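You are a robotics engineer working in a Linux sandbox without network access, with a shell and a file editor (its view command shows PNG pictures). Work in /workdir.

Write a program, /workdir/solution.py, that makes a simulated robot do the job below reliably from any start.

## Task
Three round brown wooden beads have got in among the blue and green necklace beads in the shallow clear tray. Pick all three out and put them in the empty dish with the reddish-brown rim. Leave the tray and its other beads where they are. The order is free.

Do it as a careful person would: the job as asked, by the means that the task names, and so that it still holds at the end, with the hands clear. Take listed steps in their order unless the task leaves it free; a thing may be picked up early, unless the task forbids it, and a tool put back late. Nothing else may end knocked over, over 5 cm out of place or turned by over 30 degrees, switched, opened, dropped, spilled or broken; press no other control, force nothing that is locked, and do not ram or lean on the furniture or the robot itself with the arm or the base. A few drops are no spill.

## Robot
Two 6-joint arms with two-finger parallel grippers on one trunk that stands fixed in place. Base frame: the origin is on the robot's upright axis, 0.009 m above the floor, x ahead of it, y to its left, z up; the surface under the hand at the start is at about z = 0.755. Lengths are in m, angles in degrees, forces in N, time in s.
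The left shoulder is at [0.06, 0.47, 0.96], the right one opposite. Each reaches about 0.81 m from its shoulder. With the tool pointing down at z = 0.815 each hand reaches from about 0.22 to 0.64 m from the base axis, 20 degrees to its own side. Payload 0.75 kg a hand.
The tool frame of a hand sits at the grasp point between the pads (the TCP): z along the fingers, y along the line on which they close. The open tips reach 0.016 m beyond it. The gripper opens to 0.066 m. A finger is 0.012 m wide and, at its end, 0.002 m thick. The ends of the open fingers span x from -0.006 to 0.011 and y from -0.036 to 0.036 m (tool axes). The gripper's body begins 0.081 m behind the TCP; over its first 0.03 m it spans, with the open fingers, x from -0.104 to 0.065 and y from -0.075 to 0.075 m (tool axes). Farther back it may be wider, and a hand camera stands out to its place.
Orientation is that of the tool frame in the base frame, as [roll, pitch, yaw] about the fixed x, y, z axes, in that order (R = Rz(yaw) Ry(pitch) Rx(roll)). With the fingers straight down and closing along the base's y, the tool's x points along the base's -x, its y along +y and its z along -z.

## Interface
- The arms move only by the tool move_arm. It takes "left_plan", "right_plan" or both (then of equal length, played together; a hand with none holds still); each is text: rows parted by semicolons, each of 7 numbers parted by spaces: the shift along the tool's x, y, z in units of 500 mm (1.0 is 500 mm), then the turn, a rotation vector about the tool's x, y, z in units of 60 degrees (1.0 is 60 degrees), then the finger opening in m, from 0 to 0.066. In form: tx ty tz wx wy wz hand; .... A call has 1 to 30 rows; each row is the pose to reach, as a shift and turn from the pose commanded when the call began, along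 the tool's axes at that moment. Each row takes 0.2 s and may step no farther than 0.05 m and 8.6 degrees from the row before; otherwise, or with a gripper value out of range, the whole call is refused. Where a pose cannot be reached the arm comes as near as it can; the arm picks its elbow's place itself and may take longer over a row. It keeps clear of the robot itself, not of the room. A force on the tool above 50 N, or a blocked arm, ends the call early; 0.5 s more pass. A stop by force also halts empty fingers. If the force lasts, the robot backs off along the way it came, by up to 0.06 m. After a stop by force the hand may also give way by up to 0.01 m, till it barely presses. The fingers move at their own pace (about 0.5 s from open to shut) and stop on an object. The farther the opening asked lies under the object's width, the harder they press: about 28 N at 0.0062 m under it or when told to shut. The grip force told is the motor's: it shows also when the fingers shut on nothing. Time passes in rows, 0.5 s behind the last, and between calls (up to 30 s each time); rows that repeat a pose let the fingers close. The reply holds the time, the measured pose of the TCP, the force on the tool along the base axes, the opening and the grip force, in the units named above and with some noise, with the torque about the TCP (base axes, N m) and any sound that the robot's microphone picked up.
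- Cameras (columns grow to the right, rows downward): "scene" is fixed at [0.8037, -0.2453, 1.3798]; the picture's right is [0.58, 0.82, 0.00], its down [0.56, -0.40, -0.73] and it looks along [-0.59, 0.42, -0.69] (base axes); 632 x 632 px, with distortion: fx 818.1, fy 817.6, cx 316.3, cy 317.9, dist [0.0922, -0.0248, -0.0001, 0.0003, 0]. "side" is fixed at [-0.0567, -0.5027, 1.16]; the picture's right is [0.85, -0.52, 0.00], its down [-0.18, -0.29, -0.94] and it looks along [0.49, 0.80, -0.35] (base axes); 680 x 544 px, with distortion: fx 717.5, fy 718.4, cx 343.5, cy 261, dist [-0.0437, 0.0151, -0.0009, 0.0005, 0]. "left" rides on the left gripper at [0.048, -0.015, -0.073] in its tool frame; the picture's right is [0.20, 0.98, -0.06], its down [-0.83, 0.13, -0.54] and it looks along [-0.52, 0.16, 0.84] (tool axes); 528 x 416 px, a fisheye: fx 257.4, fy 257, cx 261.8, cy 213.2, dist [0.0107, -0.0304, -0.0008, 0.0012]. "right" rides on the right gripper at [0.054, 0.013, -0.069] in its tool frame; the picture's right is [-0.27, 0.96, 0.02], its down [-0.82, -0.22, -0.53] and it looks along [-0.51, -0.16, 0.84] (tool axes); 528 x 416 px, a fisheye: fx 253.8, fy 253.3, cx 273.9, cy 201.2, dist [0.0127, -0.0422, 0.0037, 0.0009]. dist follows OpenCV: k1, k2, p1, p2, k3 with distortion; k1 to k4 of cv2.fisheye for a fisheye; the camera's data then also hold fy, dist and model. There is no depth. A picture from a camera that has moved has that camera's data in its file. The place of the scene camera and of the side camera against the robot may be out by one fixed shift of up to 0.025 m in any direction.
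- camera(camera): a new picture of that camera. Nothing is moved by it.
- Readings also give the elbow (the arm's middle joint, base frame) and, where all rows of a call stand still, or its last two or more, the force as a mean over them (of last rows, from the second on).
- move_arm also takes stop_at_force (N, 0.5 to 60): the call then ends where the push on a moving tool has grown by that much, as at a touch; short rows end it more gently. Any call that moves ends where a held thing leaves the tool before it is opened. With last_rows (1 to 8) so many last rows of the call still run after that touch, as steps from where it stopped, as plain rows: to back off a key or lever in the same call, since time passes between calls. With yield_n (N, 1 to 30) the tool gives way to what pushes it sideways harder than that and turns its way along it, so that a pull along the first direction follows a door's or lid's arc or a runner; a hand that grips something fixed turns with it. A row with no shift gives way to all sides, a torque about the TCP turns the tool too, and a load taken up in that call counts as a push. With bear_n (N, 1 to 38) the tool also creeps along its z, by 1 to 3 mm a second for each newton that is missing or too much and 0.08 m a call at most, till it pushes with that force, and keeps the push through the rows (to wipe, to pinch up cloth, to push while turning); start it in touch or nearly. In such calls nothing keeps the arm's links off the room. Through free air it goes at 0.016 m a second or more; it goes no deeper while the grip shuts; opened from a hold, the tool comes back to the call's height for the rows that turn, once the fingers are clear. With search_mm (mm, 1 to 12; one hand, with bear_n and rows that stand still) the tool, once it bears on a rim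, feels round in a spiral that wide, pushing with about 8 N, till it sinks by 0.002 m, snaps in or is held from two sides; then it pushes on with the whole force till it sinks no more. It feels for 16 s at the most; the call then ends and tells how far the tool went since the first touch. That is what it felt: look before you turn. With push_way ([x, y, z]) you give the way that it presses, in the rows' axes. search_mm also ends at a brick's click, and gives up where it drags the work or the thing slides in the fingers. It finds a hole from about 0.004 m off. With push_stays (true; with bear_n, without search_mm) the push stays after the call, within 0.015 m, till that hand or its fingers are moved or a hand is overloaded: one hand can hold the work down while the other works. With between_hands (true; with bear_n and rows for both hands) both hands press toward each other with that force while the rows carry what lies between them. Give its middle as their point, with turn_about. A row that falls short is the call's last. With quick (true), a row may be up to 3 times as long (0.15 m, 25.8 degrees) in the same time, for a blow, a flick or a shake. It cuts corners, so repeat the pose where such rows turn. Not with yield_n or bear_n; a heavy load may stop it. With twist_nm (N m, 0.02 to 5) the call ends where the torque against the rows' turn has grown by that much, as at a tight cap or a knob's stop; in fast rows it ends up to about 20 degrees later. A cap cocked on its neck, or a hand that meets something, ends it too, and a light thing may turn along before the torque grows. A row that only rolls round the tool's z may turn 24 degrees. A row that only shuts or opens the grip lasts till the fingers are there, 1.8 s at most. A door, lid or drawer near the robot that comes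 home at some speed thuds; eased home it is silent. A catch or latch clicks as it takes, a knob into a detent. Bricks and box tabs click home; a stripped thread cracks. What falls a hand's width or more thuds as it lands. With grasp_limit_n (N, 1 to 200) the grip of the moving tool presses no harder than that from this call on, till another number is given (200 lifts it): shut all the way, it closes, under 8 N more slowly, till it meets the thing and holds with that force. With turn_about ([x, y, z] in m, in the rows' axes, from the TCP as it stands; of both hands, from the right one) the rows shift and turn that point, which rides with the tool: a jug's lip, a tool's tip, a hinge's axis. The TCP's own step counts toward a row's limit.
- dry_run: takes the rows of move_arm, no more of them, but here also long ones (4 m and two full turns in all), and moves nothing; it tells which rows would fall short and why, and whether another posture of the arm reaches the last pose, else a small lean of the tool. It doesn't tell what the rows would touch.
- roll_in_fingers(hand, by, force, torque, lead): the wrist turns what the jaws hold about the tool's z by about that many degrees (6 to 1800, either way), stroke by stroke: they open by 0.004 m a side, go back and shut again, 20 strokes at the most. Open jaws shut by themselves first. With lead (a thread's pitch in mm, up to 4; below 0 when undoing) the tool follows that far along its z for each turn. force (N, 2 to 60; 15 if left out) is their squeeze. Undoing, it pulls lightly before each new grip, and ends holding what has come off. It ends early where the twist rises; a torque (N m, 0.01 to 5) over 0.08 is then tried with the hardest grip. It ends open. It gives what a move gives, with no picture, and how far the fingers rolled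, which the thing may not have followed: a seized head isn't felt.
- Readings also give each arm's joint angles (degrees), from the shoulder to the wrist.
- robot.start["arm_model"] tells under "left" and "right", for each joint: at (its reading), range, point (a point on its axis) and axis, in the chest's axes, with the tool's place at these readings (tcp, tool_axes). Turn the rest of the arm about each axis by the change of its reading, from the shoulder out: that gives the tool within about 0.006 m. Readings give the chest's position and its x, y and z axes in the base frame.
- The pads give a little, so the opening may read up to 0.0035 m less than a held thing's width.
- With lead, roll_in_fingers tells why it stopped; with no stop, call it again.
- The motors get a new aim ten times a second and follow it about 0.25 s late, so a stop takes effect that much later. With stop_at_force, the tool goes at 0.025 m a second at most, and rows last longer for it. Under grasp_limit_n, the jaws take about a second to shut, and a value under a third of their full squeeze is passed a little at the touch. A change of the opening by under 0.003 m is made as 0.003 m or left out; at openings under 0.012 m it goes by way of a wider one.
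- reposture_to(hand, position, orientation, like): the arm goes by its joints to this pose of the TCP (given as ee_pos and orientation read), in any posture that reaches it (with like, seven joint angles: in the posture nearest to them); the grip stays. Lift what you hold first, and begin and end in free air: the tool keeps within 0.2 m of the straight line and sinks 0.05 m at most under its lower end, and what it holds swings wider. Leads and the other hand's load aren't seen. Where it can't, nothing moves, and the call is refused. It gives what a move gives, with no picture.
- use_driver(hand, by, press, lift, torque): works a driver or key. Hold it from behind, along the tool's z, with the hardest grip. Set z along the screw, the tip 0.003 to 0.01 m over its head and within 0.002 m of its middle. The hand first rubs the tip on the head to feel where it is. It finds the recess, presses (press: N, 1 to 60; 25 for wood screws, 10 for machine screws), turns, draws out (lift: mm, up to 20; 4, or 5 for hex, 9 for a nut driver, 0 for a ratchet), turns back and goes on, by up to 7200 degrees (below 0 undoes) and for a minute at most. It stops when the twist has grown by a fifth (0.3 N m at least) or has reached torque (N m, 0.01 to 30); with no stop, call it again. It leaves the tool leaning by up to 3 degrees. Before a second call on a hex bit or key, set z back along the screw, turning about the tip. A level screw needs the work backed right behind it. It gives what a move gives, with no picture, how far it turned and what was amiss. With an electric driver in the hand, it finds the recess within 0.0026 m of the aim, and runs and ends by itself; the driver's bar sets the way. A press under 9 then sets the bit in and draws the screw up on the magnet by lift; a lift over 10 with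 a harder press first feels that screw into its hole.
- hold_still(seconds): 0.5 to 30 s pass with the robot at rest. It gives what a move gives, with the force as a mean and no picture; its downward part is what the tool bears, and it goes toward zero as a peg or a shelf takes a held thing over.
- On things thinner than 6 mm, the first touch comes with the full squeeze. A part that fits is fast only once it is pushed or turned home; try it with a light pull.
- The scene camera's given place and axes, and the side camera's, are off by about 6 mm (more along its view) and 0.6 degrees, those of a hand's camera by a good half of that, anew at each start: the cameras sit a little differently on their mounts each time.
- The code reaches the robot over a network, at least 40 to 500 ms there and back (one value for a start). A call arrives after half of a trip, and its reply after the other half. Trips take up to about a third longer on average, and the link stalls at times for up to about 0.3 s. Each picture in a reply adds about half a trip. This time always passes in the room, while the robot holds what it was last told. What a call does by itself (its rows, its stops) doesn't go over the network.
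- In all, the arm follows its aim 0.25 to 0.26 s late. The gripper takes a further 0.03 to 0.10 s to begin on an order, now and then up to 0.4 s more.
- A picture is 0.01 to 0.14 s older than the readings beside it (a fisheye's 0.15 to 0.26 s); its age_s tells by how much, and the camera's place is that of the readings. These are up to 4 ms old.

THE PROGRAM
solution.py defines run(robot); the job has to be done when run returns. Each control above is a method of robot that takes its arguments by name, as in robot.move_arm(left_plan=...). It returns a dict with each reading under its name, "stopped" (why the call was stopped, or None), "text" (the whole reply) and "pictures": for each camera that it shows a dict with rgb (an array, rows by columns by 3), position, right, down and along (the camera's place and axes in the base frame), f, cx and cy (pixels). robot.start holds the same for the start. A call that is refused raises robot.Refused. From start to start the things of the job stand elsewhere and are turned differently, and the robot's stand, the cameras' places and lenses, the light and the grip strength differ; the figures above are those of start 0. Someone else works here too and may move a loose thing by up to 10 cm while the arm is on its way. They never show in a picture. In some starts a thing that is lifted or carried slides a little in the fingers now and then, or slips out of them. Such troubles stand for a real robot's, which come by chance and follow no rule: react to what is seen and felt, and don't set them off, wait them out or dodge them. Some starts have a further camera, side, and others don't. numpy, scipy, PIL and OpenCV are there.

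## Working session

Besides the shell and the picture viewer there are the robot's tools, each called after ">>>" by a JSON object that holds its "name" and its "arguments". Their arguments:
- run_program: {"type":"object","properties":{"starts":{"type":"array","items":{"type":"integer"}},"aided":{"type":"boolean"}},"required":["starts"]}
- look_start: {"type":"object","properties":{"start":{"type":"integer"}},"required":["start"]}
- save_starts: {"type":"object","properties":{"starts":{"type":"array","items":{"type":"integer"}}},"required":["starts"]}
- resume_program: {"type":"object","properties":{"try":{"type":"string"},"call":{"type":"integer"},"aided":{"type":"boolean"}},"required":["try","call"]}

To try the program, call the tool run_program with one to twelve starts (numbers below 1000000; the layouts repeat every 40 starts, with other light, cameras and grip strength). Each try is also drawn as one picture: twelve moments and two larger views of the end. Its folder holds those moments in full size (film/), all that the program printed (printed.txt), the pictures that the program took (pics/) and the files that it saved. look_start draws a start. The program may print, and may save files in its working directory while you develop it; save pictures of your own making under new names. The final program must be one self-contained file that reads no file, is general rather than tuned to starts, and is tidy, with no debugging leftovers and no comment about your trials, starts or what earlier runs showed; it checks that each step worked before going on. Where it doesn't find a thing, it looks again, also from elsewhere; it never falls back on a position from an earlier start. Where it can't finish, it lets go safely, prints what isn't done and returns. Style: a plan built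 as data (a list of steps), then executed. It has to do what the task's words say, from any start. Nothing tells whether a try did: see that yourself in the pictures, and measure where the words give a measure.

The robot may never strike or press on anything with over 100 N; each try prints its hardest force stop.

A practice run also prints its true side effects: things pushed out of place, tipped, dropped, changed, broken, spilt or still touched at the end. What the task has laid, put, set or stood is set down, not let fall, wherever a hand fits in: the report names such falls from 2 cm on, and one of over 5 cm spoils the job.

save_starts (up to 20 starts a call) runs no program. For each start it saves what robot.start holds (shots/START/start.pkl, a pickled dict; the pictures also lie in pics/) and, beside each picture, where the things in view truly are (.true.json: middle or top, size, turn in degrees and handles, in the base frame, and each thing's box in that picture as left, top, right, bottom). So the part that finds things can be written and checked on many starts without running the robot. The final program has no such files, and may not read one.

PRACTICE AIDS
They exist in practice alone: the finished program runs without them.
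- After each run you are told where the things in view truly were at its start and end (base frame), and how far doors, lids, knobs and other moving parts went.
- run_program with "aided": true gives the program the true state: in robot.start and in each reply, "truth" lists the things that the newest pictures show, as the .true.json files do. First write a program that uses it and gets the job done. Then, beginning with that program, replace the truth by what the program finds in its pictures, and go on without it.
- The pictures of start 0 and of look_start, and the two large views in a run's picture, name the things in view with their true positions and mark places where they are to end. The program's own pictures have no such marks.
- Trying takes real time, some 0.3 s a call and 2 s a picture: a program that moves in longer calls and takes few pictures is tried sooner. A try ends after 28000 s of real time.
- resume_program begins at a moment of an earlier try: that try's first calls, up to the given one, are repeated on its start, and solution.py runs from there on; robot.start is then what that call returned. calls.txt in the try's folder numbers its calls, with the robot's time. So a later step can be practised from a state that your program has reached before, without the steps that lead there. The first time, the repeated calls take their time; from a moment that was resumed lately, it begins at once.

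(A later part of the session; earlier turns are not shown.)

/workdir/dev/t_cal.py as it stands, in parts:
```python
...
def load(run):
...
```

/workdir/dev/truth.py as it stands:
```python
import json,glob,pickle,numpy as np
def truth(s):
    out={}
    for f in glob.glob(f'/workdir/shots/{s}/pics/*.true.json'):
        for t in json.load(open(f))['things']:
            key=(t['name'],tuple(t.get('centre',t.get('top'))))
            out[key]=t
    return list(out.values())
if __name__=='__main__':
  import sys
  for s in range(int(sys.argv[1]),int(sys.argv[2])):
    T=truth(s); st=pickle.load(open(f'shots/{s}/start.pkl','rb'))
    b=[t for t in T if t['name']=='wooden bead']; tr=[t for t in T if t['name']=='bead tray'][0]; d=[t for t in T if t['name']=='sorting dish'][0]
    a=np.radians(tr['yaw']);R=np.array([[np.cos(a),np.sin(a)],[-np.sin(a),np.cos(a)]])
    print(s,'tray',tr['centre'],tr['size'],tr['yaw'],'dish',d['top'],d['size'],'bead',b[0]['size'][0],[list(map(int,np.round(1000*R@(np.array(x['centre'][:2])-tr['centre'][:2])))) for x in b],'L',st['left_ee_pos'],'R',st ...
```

View /workdir/dev/a.png

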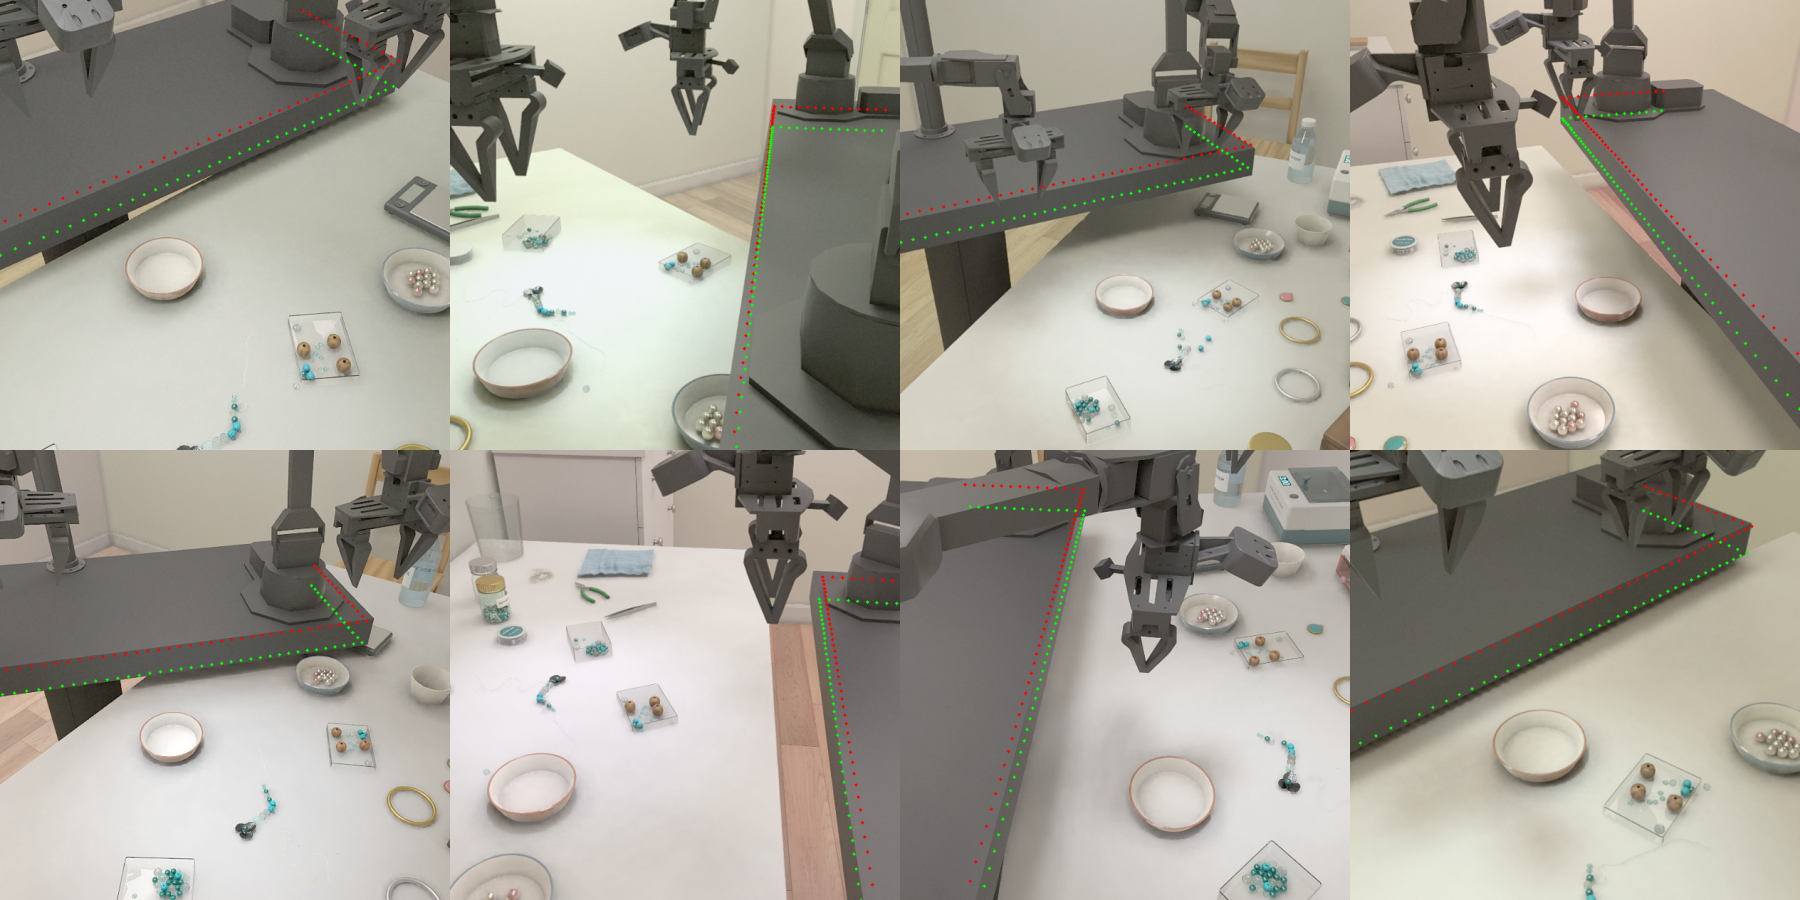

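```bash
mkdir -p /workdir/dev/src; cd /workdir/dev/src; cat > 1_head.py <<'E'
"""Pick the three wooden beads out of the clear tray and set them down in the brown-rimmed dish.

All cameras together give rough places. The working arm then calibrates itself on its own
fingertips and on the beads, plans each grasp around the tray's walls and the other beads, and
closes in under its hand camera. Lengths are in metres, angles in radians.
"""
from collections import namedtuple
from itertools import product

import cv2
import numpy as np
from scipy import ndimage
from scipy.optimize import least_squares, linear_sum_assignment
from scipy.spatial.transform import Rotation

DEG = np.pi / 180
UP = np.array([0.0, 0.0, 1.0])

# Rough sizes of the things; the pictures and touch refine them.
BEAD_COUNT = 3
BEAD_WIDTH = 0.0177
TRAY_LENGTHS, TRAY_WIDTHS = (5.0, 6.0), (3.7, 4.5)  # in bead widths
TRAY_RIM = 0.0047  # above a wooden bead's middle
DISH_RIM, DISH_FLOOR = 0.015, -0.006  # likewise
DISH_RADII = (0.044, 0.064)

# The robot. Tool frame: z along the fingers, y along their closing line.
OPEN = 0.066
TIP_Z = 0.016
TIP_X = (-0.00154, 0.00825)
TIP_THICKNESS = 0.00186
EDGE_SLOPE, FACE_SLOPE, BACK_SLOPE, BACK_EDGE_SLOPE = 0.3465, 0.0926, 0.4254, 0.2046
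PINCH = np.array([np.mean(TIP_X), 0.0, 0.012])  # where the middle of a held bead belongs
HAND_SPHERES = np.array([[0, 0.055, -0.095, 0.03], [0, -0.055, -0.095, 0.03],
                         [-0.085, 0, -0.125, 0.035], [0, 0, -0.14, 0.04], [0, 0, -0.2, 0.045]])
STAND_FRONT, STAND_TOP = 0.18, 0.835
TOOL_DOWN = np.diag([-1.0, 1.0, -1.0])


class Miss(Exception):
    """A step did not work out."""


# ---------------------------------------------------------------- geometry

def unit(vectors):
    vectors = np.asarray(vectors, float)
    return vectors / np.linalg.norm(vectors, axis=-1, keepdims=True)


def length(vectors):
    return np.linalg.norm(vectors, axis=-1)


def apart(a, b):
    """Distance as seen from above."""
    return length(np.asarray(a)[..., :2] - np.asarray(b)[..., :2])


def turn(vectors):
    return Rotation.from_rotvec(vectors).as_matrix()


def turn_vector(matrix):
    return Rotation.from_matrix(matrix).as_rotvec()


def orthonormal(matrix):
    u, _, v = np.linalg.svd(matrix)
    return u @ v


def circle(count):
    angles = np.arange(count) * 2 * np.pi / count
    return np.c_[np.cos(angles), np.sin(angles)]


def best_circle(points, low, high, tolerance):
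    """Middle, radius and inliers of the circle that most of the points lie on, or None."""
    if len(points) < 8:
        return None
    trios = points[np.random.default_rng(0).integers(len(points), size=(120, 3))]
    lhs = 2 * (trios[:, 1:] - trios[:, :1])
    rhs = (trios[:, 1:] ** 2 - trios[:, :1] ** 2).sum(2)
    sound = np.abs(np.linalg.det(lhs)) > 1e-3 * high ** 2
    middles = np.linalg.solve(lhs[sound], rhs[sound, :, None])[..., 0]
    radii = length(trios[sound, 0] - middles)
    sound = (radii > low) & (radii < high)
    if not sound.any():
        return None
    misses = length(points - middles[sound, None]) - radii[sound, None]
    miss = misses[np.argmin(np.minimum(misses ** 2, tolerance ** 2).sum(1))]
    for _ in range(3):
        on = np.abs(miss) < tolerance
        if on.sum() < 8:
            return None
        fit = np.linalg.lstsq(np.c_[2 * points[on], np.ones(on.sum())],
                              (points[on] ** 2).sum(1), rcond=None)[0]
        middle, radius = fit[:2], length(points[on] - fit[:2]).mean()
        miss = length(points - middle) - radius
    return (middle, radius, on) if low < radius < high else None


E
cat > 2_vision.py <<'E'
# ---------------------------------------------------------------- pictures

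class View:
    """A picture with its camera. Colours are given relative to the bench top."""

    def __init__(self, picture):
        self.place = np.array(picture["position"], float)
        self.axes = orthonormal(np.array([picture[k] for k in ("right", "down", "along")], float).T)
        self.f = float(picture["f"])
        self.focal = np.array([self.f, picture.get("fy", self.f)])
        self.centre = np.array([picture["cx"], picture["cy"]], float)
        self.dist = np.array(picture.get("dist", np.zeros(5)), float)
        self.fisheye = picture.get("model") == "fisheye"
        rgb = np.asarray(picture["rgb"], np.float32)
        some = rgb[::4, ::4].reshape(-1, 3)
        light = some.mean(1)
        bench = some[(light > 0.5 * np.percentile(light, 95)) & (some.max(1) < 252)]
        self.rgb = rgb / (np.median(bench if len(bench) > 50 else some, axis=0) + 1)

    def _bent(self, angle):
        return angle * np.polyval([*self.dist[3::-1], 1], angle * angle)

    def ray(self, pixel):
        """Direction in which a pixel looks."""
        xy = (np.asarray(pixel, float) - self.centre) / self.focal
        if self.fisheye:
            r = max(length(xy), 1e-9)
            angles = np.linspace(0, 1.3, 700)
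            angle = np.interp(r, np.maximum.accumulate(self._bent(angles)), angles)
            return self.axes @ np.r_[xy * np.sin(angle) / r, np.cos(angle)]
        xy = cv2.undistortPoints(xy.reshape(1, 1, 2), np.eye(3), self.dist).ravel()
        return self.axes @ unit(np.r_[xy, 1])

    def pixels(self, rays):
        """Pixels that look in the given directions."""
        x, y, z = np.moveaxis(np.asarray(rays, float) @ self.axes, -1, 0)
        if self.fisheye:
            r = np.maximum(np.hypot(x, y), 1e-12)
            angle = np.arctan2(r, z)
            gain = np.where(angle < 1.3, self._bent(angle), 10 * angle) / r
            u, v = x * gain, y * gain
        else:
            z = np.maximum(z, 1e-6)
            x, y = np.clip(x / z, -1, 1), np.clip(y / z, -1, 1)
            k1, k2, p1, p2, k3 = self.dist
            r2 = x * x + y * y
            gain = 1 + r2 * (k1 + r2 * (k2 + r2 * k3))
            u = x * gain + 2 * p1 * x * y + p2 * (r2 + 2 * x * x)
            v = y * gain + 2 * p2 * x * y + p1 * (r2 + 2 * y * y)
        return np.stack([u, v], -1) * self.focal + self.centre

    def on_level(self, ray, height):
        return self.place + ray * (height - self.place[2]) / min(ray[2], -1e-3)

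    def map_pixels(self, middle, span, cell):
        """Pixels of a level square grid around a point; rows go along y, columns along x."""
        steps = np.arange(-round(span / cell), round(span / cell) + 1) * cell
        x, y = np.meshgrid(steps, steps)
        return self.pixels(middle + np.stack([x, y, 0 * x], -1) - self.place)


def sample(image, pixels):
    pixels = np.asarray(pixels, np.float32)
    grid = pixels.reshape(-1, pixels.shape[-2], 2)
    values = cv2.remap(image, grid[..., 0], grid[..., 1], cv2.INTER_LINEAR)
    return values.reshape(pixels.shape[:-1] + image.shape[2:])


def log_colours(view):
    return np.moveaxis(np.log(cv2.GaussianBlur(view.rgb, (0, 0), 0.7) + 0.05), -1, 0)


# A round brown patch: direction, half angle, share of its outline seen, and whether it stands free.
Disc = namedtuple("Disc", "ray angle support free")


def fit_disc(view, brown, ray, radius):
    """Refine a disc on its outline; gives direction, radius in pixels and support, or None."""
    spokes = circle(48)
    for spread in (0.6, 0.25):
        first = unit(np.cross(ray, np.eye(3)[np.argmin(np.abs(ray))]))
        across = np.array([first, np.cross(ray, first)]) / view.f
        low, high = radius * (1 - 0.6 * spread) - 0.5, radius * (1 + spread) + 1
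        steps = np.arange(low - 2.5, high + 2.5, 0.25)
        pixels = view.pixels(ray + (spokes[:, None] * steps[:, None]) @ across)
        colour, tint = sample(view.rgb, pixels), sample(brown, pixels)
        slope = length(ndimage.gaussian_filter1d(colour, 2, axis=1, order=1))[:, 8:-8]
        inner, outer = tint[:, :-16], tint[:, 16:]
        edge = slope >= ndimage.maximum_filter1d(slope, 5, axis=1)
        edge &= (inner > 0.25) & (colour[:, 16:].mean(2) > 0.3)
        edge[:, [0, -1]] = False
        strength = edge * slope * np.clip(inner - outer - 0.08, 0, 0.3)
        outline = (spokes * steps[8:-8][strength.argmax(1), None])[strength.max(1) > 5e-4]
        found = best_circle(outline, low, high, 0.35 + 0.025 * radius)
        if found is None:
            return None
        middle, radius, on = found
        ray = unit(ray + middle @ across)
    face = ray + (spokes[:, None] * radius * np.array([[0.25], [0.5], [0.7]])) @ across
    if (sample(brown, view.pixels(face)) > 0.27).mean() < 0.45:
        return None
    return ray, radius, on.sum() / len(spokes)


def find_discs(view, support):
    """All round brown patches of a bead's possible size in the picture."""
    smallest, largest = 3.5, 34.0
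    r, g, b = log_colours(view)
    brown = np.minimum(r - b, 3.5 * np.minimum(r - g, g - b))
    mask = brown > 0.3
    holes = ndimage.label(~mask)[0]
    mask |= (np.bincount(holes.ravel()) < 90)[holes]
    depth = cv2.distanceTransform(mask.astype(np.uint8), cv2.DIST_L2, 5)
    peaks = (depth >= ndimage.maximum_filter(depth, 5)) & (depth > 0.55 * smallest) & (depth < largest)
    rows, columns = np.nonzero(peaks)
    discs, tried = [], []
    for i in np.argsort(-depth[rows, columns])[:600]:
        pixel, size = np.array([columns[i], rows[i]], float), float(depth[rows[i], columns[i]])
        if any(np.hypot(*(pixel - other)) < reach for other, reach in tried):
            continue
        tried.append((pixel, size))
        found = fit_disc(view, brown, view.ray(pixel), max(size, smallest))
        if found is None:
            continue
        ray, radius, share = found
        if share < support or not smallest <= radius <= largest:
            continue
        if all(length(ray - disc.ray) > 0.6 * disc.angle for disc in discs):
            cores = ndimage.label(depth > min(0.5 * radius, 0.9 * size))[0]
            free = (cores == cores[rows[i], columns[i]]).sum() < 4.5 * radius ** 2
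            discs.append(Disc(ray, np.arctan(radius / view.f), share, free))
            tried.append((view.pixels(ray), 0.9 * radius))
    return discs


def disc_on_level(view, disc, height):
    """Place and width of a disc if its middle lies at the given height."""
    place = view.on_level(disc.ray, height)
    return place, 2 * np.sin(disc.angle) * length(place - view.place)


def beads_in(view, height, width, support, free=False):
    """Places of the discs that have a wooden bead's size at that height."""
    found = [disc_on_level(view, disc, height) for disc in find_discs(view, support)
             if disc.free or not free]
    return [place for place, size in found if 0.8 < size / width < 1.22]


def in_workspace(places):
    places = np.asarray(places)
    return (places[..., 0] > 0.15) & (places[..., 0] < 1.0) & (np.abs(places[..., 1]) < 0.9)


def find_bead_group(views):
    """Middle of the group of beads on which the cameras agree best, or None."""
    seen = [(i, view, disc) for i, view in enumerate(views)
            for disc in find_discs(view, 0.5) if disc.free]
    if not seen:
        return None
    camera = np.array([i for i, _, _ in seen])
    support = np.array([disc.support for _, _, disc in seen])
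    best, group = 0.9, None
    for height in np.arange(0.5, 1.05, 0.004):
        places, widths = map(np.array, zip(*[disc_on_level(v, d, height) for _, v, d in seen]))
        weights = support * in_workspace(places) * np.exp(-0.5 * (np.log(widths / BEAD_WIDTH) / 0.15) ** 2)
        for seed in places[weights > 0.2]:
            near = (apart(places, seed) < 0.09) & (weights > 0.2)
            parts = [near & (camera == i) for i in np.unique(camera[near])]
            middles = np.array([places[part].mean(0) for part in parts])
            votes = np.array([np.sort(weights[part])[-BEAD_COUNT:].sum() for part in parts])
            middle = votes @ middles / votes.sum()
            score = votes @ np.exp(-0.5 * (apart(middles, middle) / 0.03) ** 2)
            if score > best:
                best, group = score, middle
    return group


# The dish's rim: middle, radius and the share of it that was seen.
Ring = namedtuple("Ring", "middle radius score")


def find_ring(view, middle, span, cell, radii=DISH_RADII):
    """Best reddish ring with a pale inside, in the level plane through middle."""
    r, g, b = log_colours(view)
    red = np.clip((r - g - 0.06) / 0.12, 0, 1) * (r > np.log(0.38)) * (r - b > 0.8 * (r - g))
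    flat = sample(red.astype(np.float32), view.map_pixels(middle, span + radii[1], cell))
    half = int(radii[1] / cell) + 4
    distance = np.hypot(*np.mgrid[-half:half + 1, -half:half + 1]) * cell

    def band(radius):
        weights = np.exp(-0.5 * ((distance - radius) / (0.0003 + 0.5 * cell)) ** 2)
        return (weights / weights.sum()).astype(np.float32)

    best = Ring(middle, radii[0], 0.0)
    for radius in np.arange(radii[0], radii[1], 0.6 * cell):
        scores = cv2.filter2D(flat, -1, band(radius) - band(radius - 0.004 - cell),
                              borderType=cv2.BORDER_CONSTANT)
        _, score, _, at = cv2.minMaxLoc(scores)
        if score > best.score:
            best = Ring(middle + np.r_[(np.array(at) - len(flat) // 2) * cell, 0], radius, score)
    return best


def bare_bench(view):
    """Mask of the pixels well away from the black fingers and the wooden beads."""
    r, g, b = log_colours(view)
    hidden = ((g < np.log(0.45)) | (r - b > 0.3)).astype(np.uint8)
    hidden = cv2.morphologyEx(hidden, cv2.MORPH_OPEN, np.ones((9, 9), np.uint8))
    return 1 - cv2.dilate(hidden, np.ones((7, 7), np.uint8)).astype(np.float32)


def blend(views, feature, middle, span, cell):
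    """Mean over the views of a feature image, mapped onto a level grid."""
    total, count = 0, 0.3
    for view in views:
        pixels = view.map_pixels(middle, span, cell)
        seen = sample(bare_bench(view), pixels)
        total, count = total + seen * sample(feature(view), pixels), count + seen
    return total / count


def thin_lines(view):
    """Strength of the fine dark or bright lines by which a clear rim shows."""
    grey = np.log(cv2.GaussianBlur(view.rgb.mean(2), (0, 0), 0.6) + 0.05)
    smooth = cv2.medianBlur(cv2.medianBlur(grey, 5), 5)
    return np.clip((smooth - grey) / 0.07, 0, 1) + 0.4 * np.clip((grey - smooth) / 0.05, 0, 1)


def blueness(view):
    r, g, b = log_colours(view)
    tint = np.clip(((g + b) / 2 - r) * 300 + 128, 0, 255).astype(np.uint8)
    return np.clip((tint.astype(np.float32) - cv2.medianBlur(tint, 61)) / 40, -0.2, 1)


Tray = namedtuple("Tray", "corners score")


def find_tray(views, middle, bead_width):
    """Best rectangle of thin lines around middle, in the level plane through it."""
    cell = 0.0008
    lines = cv2.GaussianBlur(blend(views, thin_lines, middle, 0.105, cell), (0, 0), 0.8)
    lines -= cv2.GaussianBlur(lines, (0, 0), 5)
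    mid = len(lines) // 2
    lengths, widths = (np.arange(int(low * bead_width / cell), int(high * bead_width / cell) + 1)
                       for low, high in (TRAY_LENGTHS, TRAY_WIDTHS))

    def side_pairs(image, extent, distances):
        along = np.sqrt(np.maximum(cv2.blur(image, (int(extent), 1)), 0))
        return np.stack([np.roll(along, d // 2, 0) + np.roll(along, d // 2 - d, 0) for d in distances])

    def best_at(degrees):
        matrix = cv2.getRotationMatrix2D((mid, mid), float(degrees), 1)
        image = cv2.warpAffine(lines, matrix, lines.shape)
        long_sides = side_pairs(image, lengths[0], widths)
        short_sides = side_pairs(image.T.copy(), widths[0], lengths).transpose(0, 2, 1)
        top, left = mid - widths[0] // 2, mid - lengths[0] // 2
        scores = (long_sides.max(0) + short_sides.max(0))[top:-top, left:-left]
        row, column = np.add(np.unravel_index(scores.argmax(), scores.shape), (top, left))
        size = np.array([lengths[short_sides[:, row, column].argmax()],
                         widths[long_sides[:, row, column].argmax()]])
        corners = [column, row] - size // 2 + size * np.array([[0, 0], [1, 0], [1, 1], [0, 1]])
        corners = middle + np.c_[(corners - mid) @ matrix[:, :2] * cell, np.zeros(4)]
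        return Tray(corners, scores.max() / 4)

    rough = max(np.arange(0, 180, 2.0), key=lambda degrees: best_at(degrees).score)
    return max((best_at(rough + step) for step in np.arange(-1.5, 2, 0.5)), key=lambda tray: tray.score)


def find_small_beads(views, middle):
    """The blue and green beads on the floor through middle, as rows of x, y, z and radius."""
    cell = 0.0005
    tint = blend(views, blueness, middle + 0.0035 * UP, 0.07, cell)
    depth = cv2.distanceTransform((cv2.GaussianBlur(tint, (0, 0), 1.2) > 0.33).astype(np.uint8),
                                  cv2.DIST_L2, 5) * cell
    spheres = []
    while depth.max() > 0.0015 and len(spheres) < 40:
        _, radius, _, at = cv2.minMaxLoc(depth)
        radius = float(np.clip(radius, 0.0028, 0.005))
        spheres.append([*(middle[:2] + (np.array(at) - len(depth) // 2) * cell), middle[2] + radius, radius])
        cv2.circle(depth, at, round(1.4 * radius / cell), 0, -1)
    return np.reshape(spheres, (-1, 4))


def finger_outline(gap, side):
    """Points and tangents of a fingertip's outline as the hand camera sees it, in the tool frame."""
    back = np.linspace(0.002, 0.028, 10)
    edges = [((TIP_X[1], TIP_THICKNESS), (BACK_EDGE_SLOPE, BACK_SLOPE, -1), back, 1),
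             ((TIP_X[0], 0), (1, 0, 0), np.linspace(0.0012, np.ptp(TIP_X) - 0.0012, 6), 1),
             ((TIP_X[0], 0), (-EDGE_SLOPE, FACE_SLOPE, -1), back, -1)]
    points = [[x, y + gap / 2, TIP_Z] + np.outer(steps, way) for (x, y), way, steps, _ in edges]
    tangents = [np.tile(way, (len(steps), 1)) * sense * side for _, way, steps, sense in edges]
    return np.concatenate(points) * [1, side, 1], np.concatenate(tangents) * [1, side, 1]


def fit_fingers(view, gap):
    """Shift and turn of a hand camera (given in the tool frame) that fit its fingertips, or None."""
    def project(points, change):
        return view.pixels((points - view.place - change[:3]) @ turn(change[3:]))

    def misses(change):
        return np.concatenate([((project(points, change) - found) * normals).sum(1)
                               for points, found, normals in edges])

    grey = view.rgb.mean(2)
    capped = np.minimum(grey, 0.7)
    shifts = np.mgrid[-42:43:1.5, -42:43:1.5].reshape(2, -1).T[:, None]
    steps = np.arange(-5, 5.1, 0.1)
    change, leeway = np.zeros(6), np.array([0.003] * 3 + [0.3 * DEG] * 3)
    for round_ in range(3):
        edges = []
        for side in (-1, 1):
            points, tangents = finger_outline(gap, side)
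            pixels = project(points, change)
            normals = unit(project(points + 1e-4 * tangents, change) - pixels)[:, ::-1] * [1, -1]
            if round_ == 0:
                contrast = (sample(capped, pixels + shifts + 2 * normals)
                            - sample(capped, pixels + shifts - 2 * normals))
                pixels = pixels + shifts[contrast.mean(1).argmax()]
            profiles = sample(grey, pixels[:, None] + normals[:, None] * steps[:, None])
            rise = ndimage.gaussian_filter1d(profiles, 7, axis=1, order=1)
            clear = profiles[:, -1] - profiles[:, 0] > 0.3
            if clear.sum() < 15:
                return None
            found = pixels + normals * steps[rise.argmax(1), None]
            edges.append((points[clear], found[clear], normals[clear]))
        change = least_squares(lambda c: np.r_[misses(c) / 0.3, c / leeway], change,
                               loss="soft_l1", f_scale=2, x_scale=leeway).x
    return change if np.percentile(np.abs(misses(change)), 80) < 0.7 else None


E
cd ..; cat src/1_head.py src/2_vision.py > sol.py; cat > t_coarse.py <<'E'
import pickle,time
from sol import *
from truth import truth
np.set_printoptions(precision=0,suppress=True,linewidth=200,sign=' ')
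for s in range(40):
    st=pickle.load(open(f'../shots/{s}/start.pkl','rb'));T=truth(s)
    B=np.mean([t['centre'] for t in T if t['name']=='wooden bead'],0);D=[t for t in T if 'top' in t][0]
    V={c:View(p) for c,p in st['pictures'].items()};t0=time.time()
    gs=[find_bead_group([V[c] for c in cs]) for cs in [['scene','left','right','side'],['scene','left','right'],['scene']]]
    t1=time.time();g=gs[1]
    rs=[find_ring(V[c],np.array([.5,0,g[2]+DISH_RIM]),.65,.002) for c in ['scene','side','left','right']]
    print(s,*[None if g is None else (g-B)*1000 for g in gs],'|',*['%.2f %3.0f %3.0f,'%(r.score,apart(r.middle,D['top'])*1000,r.radius/D['size'][0]*100) for r in rs],'%.1f %.1f'%(t1-t0,time.time()-t1))
E
python3 t_coarse.py
```

```text
0 [-3.  1. 15.] [-15.   8. -13.] [-3.  5.  3.] | 0.80  20  84, 0.57  46  86, 0.37  25  79, 0.47  15  82, 0.5 1.3
1 [-8.  1. 16.] [-9. -2. -8.] [-8.  2. 16.] | 0.73  22  83, 0.32  62  85, 0.26  17  79, 0.34  29  79, 0.7 1.3
2 [-4. -7.  5.] [-6.  1. -7.] [  2.  11.   1.] | 0.66   8  83, 0.34  26  83, 0.51  43  87, 0.58  29  81, 0.8 1.2
3 [  5.  12.  19.] [-2. 17. -9.] [ 0. 17. -5.] | 0.77  13  84, 0.65  76  89, 0.23 684  69, 0.52   5  82, 0.8 1.3
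4 [-17.   4.   8.] [-17.  -3.  -8.] [17. -1. 64.] | 0.69  12  82, 0.37  46  87, 0.28  20  80, 0.31   9  80, 0.5 1.3
5 [-3.  2. 22.] [-0. -3. 14.] [-3. 34. 46.] | 0.58   7  81, 0.69  22  84, 0.45  20  81, 0.63   9  77, 0.4 1.2
6 [ -5.  -1. -11.] [ -5.  -1. -11.] [-34.  10. -31.] | 0.71  19  82, 0.56  67  87, 0.27   5  78, 0.40  10  80, 1.0 1.3
7 [-2.  6. 23.] [-3.  4. 23.] [-44. -73.  79.] | 0.62   8  81, 0.29  30  72, 0.24 525  62, 0.28 295  75, 0.7 1.2
8 [  2.   5. -14.] [  2.   5. -14.] [ -5.   8. -18.] | 0.64   4  83, 0.25 383  85, 0.22 536  70, 0.24   5  85, 0.7 1.3
9 [-20. -13.  16.] [-16. -20.   4.] [  0.  41.  80.] | 0.47  53  85, 0.52  15  83, 0.22 613  67, 0.35   4  82, 1.0 1.3
10 [  4.  13.  15.] [  4.  15.  15.] [-15. -10. -29.] | 0.70   3  81, 0.56  16  79, 0.43  28  79, 0.32  39  74, 1.2 1.3
11 [-11.   1.  14.] [-14.  -0.  14.] [ 13.  24.  66.] | 0.67   8  81, 0.66   3  81, 0.28  17  73, 0.40  33  73, 1.1 1.3
12 [-4. -1. 13.] [ 4. -9. -3.] [  7. -12.   1.] | 0.52  19  82, 0.65  30  86, 0.25 558  76, 0.51  11  82, 0.6 1.2
13 [ 1. -8. 21.] [  0. -20.  13.] [  3. -10.  21.] | 0.47  13  84, 0.23   6  82, 0.24 246  69, 0.13 261  69, 0.6 1.3
14 [-10.   1.  12.] [-15.  -3.  16.] [ 23. -33.  72.] | 0.84   9  81, 0.48  21  79, 0.23 575  73, 0.59  27  76, 0.6 1.3
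15 [ 4. -1.  6.] [-1.  9. -2.] [-20.  22. -14.] | 0.50   8  84, 0.28  33  82, 0.34  22  76, 0.44   7  84, 0.8 1.3
16 [-5.  9. 17.] [ -2.  11. -15.] [ 5. -8. 17.] | 0.54  31  83, 0.65  87  92, 0.42  42  74, 0.74  12  83, 0.6 1.2
17 [-0. -1. 12.] [15. -5. -4.] [ 14.   3.   4.] | 0.64  19  82, 0.52  27  84, 0.45  14  82, 0.62  26  79, 0.6 1.3
18 [-7.  4. 13.] [-8.  2.  5.] [ -8. -10.  -7.] | 0.70  13  82, 0.48  15  82, 0.25 524  71, 0.25   3  76, 0.6 1.3
19 [-14.  -2.  11.] [-16.  -2.  -9.] [ 12. -11.  59.] | 0.75  18  84, 0.39  41  84, 0.34  16  82, 0.73  20  81, 0.6 1.3
20 [-4. -0. 10.] [  1.  13. -10.] [ -6.   7. -22.] | 0.82   9  83, 0.55  59  88, 0.27  22  81, 0.58  27  85, 1.0 1.3
21 [  4.   7.  21.] [  6. -10.   5.] [  1. -18.   5.] | 0.62  11  82, 0.42  39  84, 0.21 588  68, 0.33   9  81, 0.6 1.2
22 [-5. -2. 19.] [-8.  1. 11.] [  1.   2.  23.] | 0.68  14  81, 0.52   9  81, 0.23 563  67, 0.13 545  67, 0.8 1.3
23 [ 3. -2. 16.] [-2. -5. 24.] [-16.  -7.  36.] | 0.26 506  79, 0.37  33  77, 0.28 491  70, 0.14 561  68, 0.5 1.3
24 [ 4.  7.  1.] [ 13.  10. -23.] [ 4. -0. 17.] | 0.76  19  87, 0.63  43  89, 0.29  22  80, 0.59  30  86, 0.6 1.3
25 [-13.  -1.   5.] [-11.   6.  -7.] [-10.  10.  -3.] | 0.74  24  85, 0.43  60  89, 0.47  10  83, 0.40  14  83, 0.8 1.3
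26 [ 0.  3.  9.] [ 1.  6. -3.] [-16.  -2.   1.] | 0.72  24  84, 0.27  30  80, 0.13 555  69, 0.32   9  80, 0.5 1.3
27 [-3.  7. 21.] [  5.  13.   1.] [  4.  12.  13.] | 0.65  16  82, 0.28  38  82, 0.30 465  94, 0.21 544  68, 0.6 1.3
28 [-3. -9. 20.] [  1. -17.   8.] [ 14. -24.   8.] | 0.76  21  83, 0.51  25  83, 0.30 397  96, 0.25 799  67, 0.6 1.3
29 [-3.  4. 14.] [-9.  2. 18.] [  6. -34.  54.] | 0.67   3  81, 0.54  17  79, 0.26 569  79, 0.27 287  76, 1.2 1.3
30 [ 1. -1. 18.] [-2.  2. 22.] [ 15.  36.  66.] | 0.63   9  81, 0.37  12  79, 0.22 536  77, 0.26 288  79, 0.6 1.3
31 [-3. -2. 12.] [-2.  5. -4.] [-6. -3.  4.] | 0.80  10  81, 0.29  51  81, 0.23 551  67, 0.64   7  83, 0.8 1.3
32 [-6. -1. 16.] [ 1. 16. -4.] [-14. -43.  56.] | 0.82  16  83, 0.32  45  83, 0.18 665  63, 0.50  13  80, 0.7 1.3
33 [-2.  1. 24.] [  5.  18.   0.] [ -1. -40.  52.] | 0.66  11  82, 0.24  47  73, 0.21 674  63, 0.29  39  78, 0.5 1.3
34 [-13.  -5.  17.] [-14.  -4.   9.] [ -2. -44.  97.] | 0.77  13  83, 0.59  17  83, 0.23 281  72, 0.25 609  60, 1.0 1.3
35 [-2. -2. 15.] [-1.  2. 15.] [  6.  21.  47.] | 0.22  11  73, 0.53   8  80, 0.23 576  63, 0.34   4  78, 0.4 1.2
36 [-3. -1. 15.] [-3.  1. -5.] [-36.  25. -17.] | 0.61  21  83, 0.41  51  87, 0.26 656  70, 0.12 534  70, 1.0 1.3
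37 [-16.  -5.  11.] [-17.  -7.  15.] [ 12. -29.  51.] | 0.59   8  81, 0.47  31  77, 0.32   8  79, 0.24 510  69, 0.4 1.3
38 [-5. -4.  6.] [-2. -4. -2.] [-16.   6.  -6.] | 0.39   9  83, 0.55  26  83, 0.45  12  81, 0.23  43  77, 0.6 1.3
39 [-0. -9. 16.] [ -6. -16.  28.] [-12.   0.   8.] | 0.76  10  79, 0.34  41  74, 0.43 404  83, 0.31 360  68, 0.8 1.3
```

```bash
cd /workdir; ls; ls dev dev/src runs; cat dev/src/1_head.py
```

```text
dev
pics
runs
shots
solution.py
start0
dev:
a.png
b.png
beads.py
id2_body.py
id_body.py
kin.py
m_left.png
m_right.png
m_scene.png
m_scene2.png
m_scene3.png
m_side.png
mont.py
sol.py
src
t_cal.py
t_coarse.py
t_discs.py
t_finger.py
trays.png
truth.py
view.py

dev/src:
1_head.py
2_vision.py

runs:
003_start0
004_start0
004_start31
004_start5
005_start17
005_start26
005_start3
005_start37
"""Pick the three wooden beads out of the clear tray and set them down in the brown-rimmed dish.

All cameras together give rough places. The working arm then calibrates itself on its own
fingertips and on the beads, plans each grasp around the tray's walls and the other beads, and
closes in under its hand camera. Lengths are in metres, angles in radians.
"""
from collections import namedtuple
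from itertools import product

import cv2
import numpy as np
from scipy import ndimage
from scipy.optimize import least_squares, linear_sum_assignment
from scipy.spatial.transform import Rotation

DEG = np.pi / 180
UP = np.array([0.0, 0.0, 1.0])

# Rough sizes of the things; the pictures and touch refine them.
BEAD_COUNT = 3
BEAD_WIDTH = 0.0177
TRAY_LENGTHS, TRAY_WIDTHS = (5.0, 6.0), (3.7, 4.5)  # in bead widths
TRAY_RIM = 0.0047  # above a wooden bead's middle
DISH_RIM, DISH_FLOOR = 0.015, -0.006  # likewise
DISH_RADII = (0.044, 0.064)

# The robot. Tool frame: z along the fingers, y along their closing line.
OPEN = 0.066
TIP_Z = 0.016
TIP_X = (-0.00154, 0.00825)
TIP_THICKNESS = 0.00186
EDGE_SLOPE, FACE_SLOPE, BACK_SLOPE, BACK_EDGE_SLOPE = 0.3465, 0.0926, 0.4254, 0.2046
PINCH = np.array([np.mean(TIP_X), 0.0, 0.012])  # where the middle of a held bead belongs
HAND_SPHERES = np.array([[0, 0.055, -0.095, 0.03], [0, -0.055, -0.095, 0.03],
                         [-0.085, 0, -0.125, 0.035], [0, 0, -0.14, 0.04], [0, 0, -0.2, 0.045]])
STAND_FRONT, STAND_TOP = 0.18, 0.835
TOOL_DOWN = np.diag([-1.0, 1.0, -1.0])


class Miss(Exception):
    """A step did not work out."""


# ---------------------------------------------------------------- geometry

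def unit(vectors):
    vectors = np.asarray(vectors, float)
    return vectors / np.linalg.norm(vectors, axis=-1, keepdims=True)


def length(vectors):
    return np.linalg.norm(vectors, axis=-1)


def apart(a, b):
    """Distance as seen from above."""
    return length(np.asarray(a)[..., :2] - np.asarray(b)[..., :2])


def turn(vectors):
    return Rotation.from_rotvec(vectors).as_matrix()


def turn_vector(matrix):
    return Rotation.from_matrix(matrix).as_rotvec()


def orthonormal(matrix):
    u, _, v = np.linalg.svd(matrix)
    return u @ v


def circle(count):
    angles = np.arange(count) * 2 * np.pi / count
    return np.c_[np.cos(angles), np.sin(angles)]


def best_circle(points, low, high, tolerance):
    """Middle, radius and inliers of the circle that most of the points lie on, or None."""
    if len(points) < 8:
        return None
    trios = points[np.random.default_rng(0).integers(len(points), size=(120, 3))]
    lhs = 2 * (trios[:, 1:] - trios[:, :1])
    rhs = (trios[:, 1:] ** 2 - trios[:, :1] ** 2).sum(2)
    sound = np.abs(np.linalg.det(lhs)) > 1e-3 * high ** 2
    middles = np.linalg.solve(lhs[sound], rhs[sound, :, None])[..., 0]
    radii = length(trios[sound, 0] - middles)
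    sound = (radii > low) & (radii < high)
    if not sound.any():
        return None
    misses = length(points - middles[sound, None]) - radii[sound, None]
    miss = misses[np.argmin(np.minimum(misses ** 2, tolerance ** 2).sum(1))]
    for _ in range(3):
        on = np.abs(miss) < tolerance
        if on.sum() < 8:
            return None
        fit = np.linalg.lstsq(np.c_[2 * points[on], np.ones(on.sum())],
                              (points[on] ** 2).sum(1), rcond=None)[0]
        middle, radius = fit[:2], length(points[on] - fit[:2]).mean()
        miss = length(points - middle) - radius
    return (middle, radius, on) if low < radius < high else None
```

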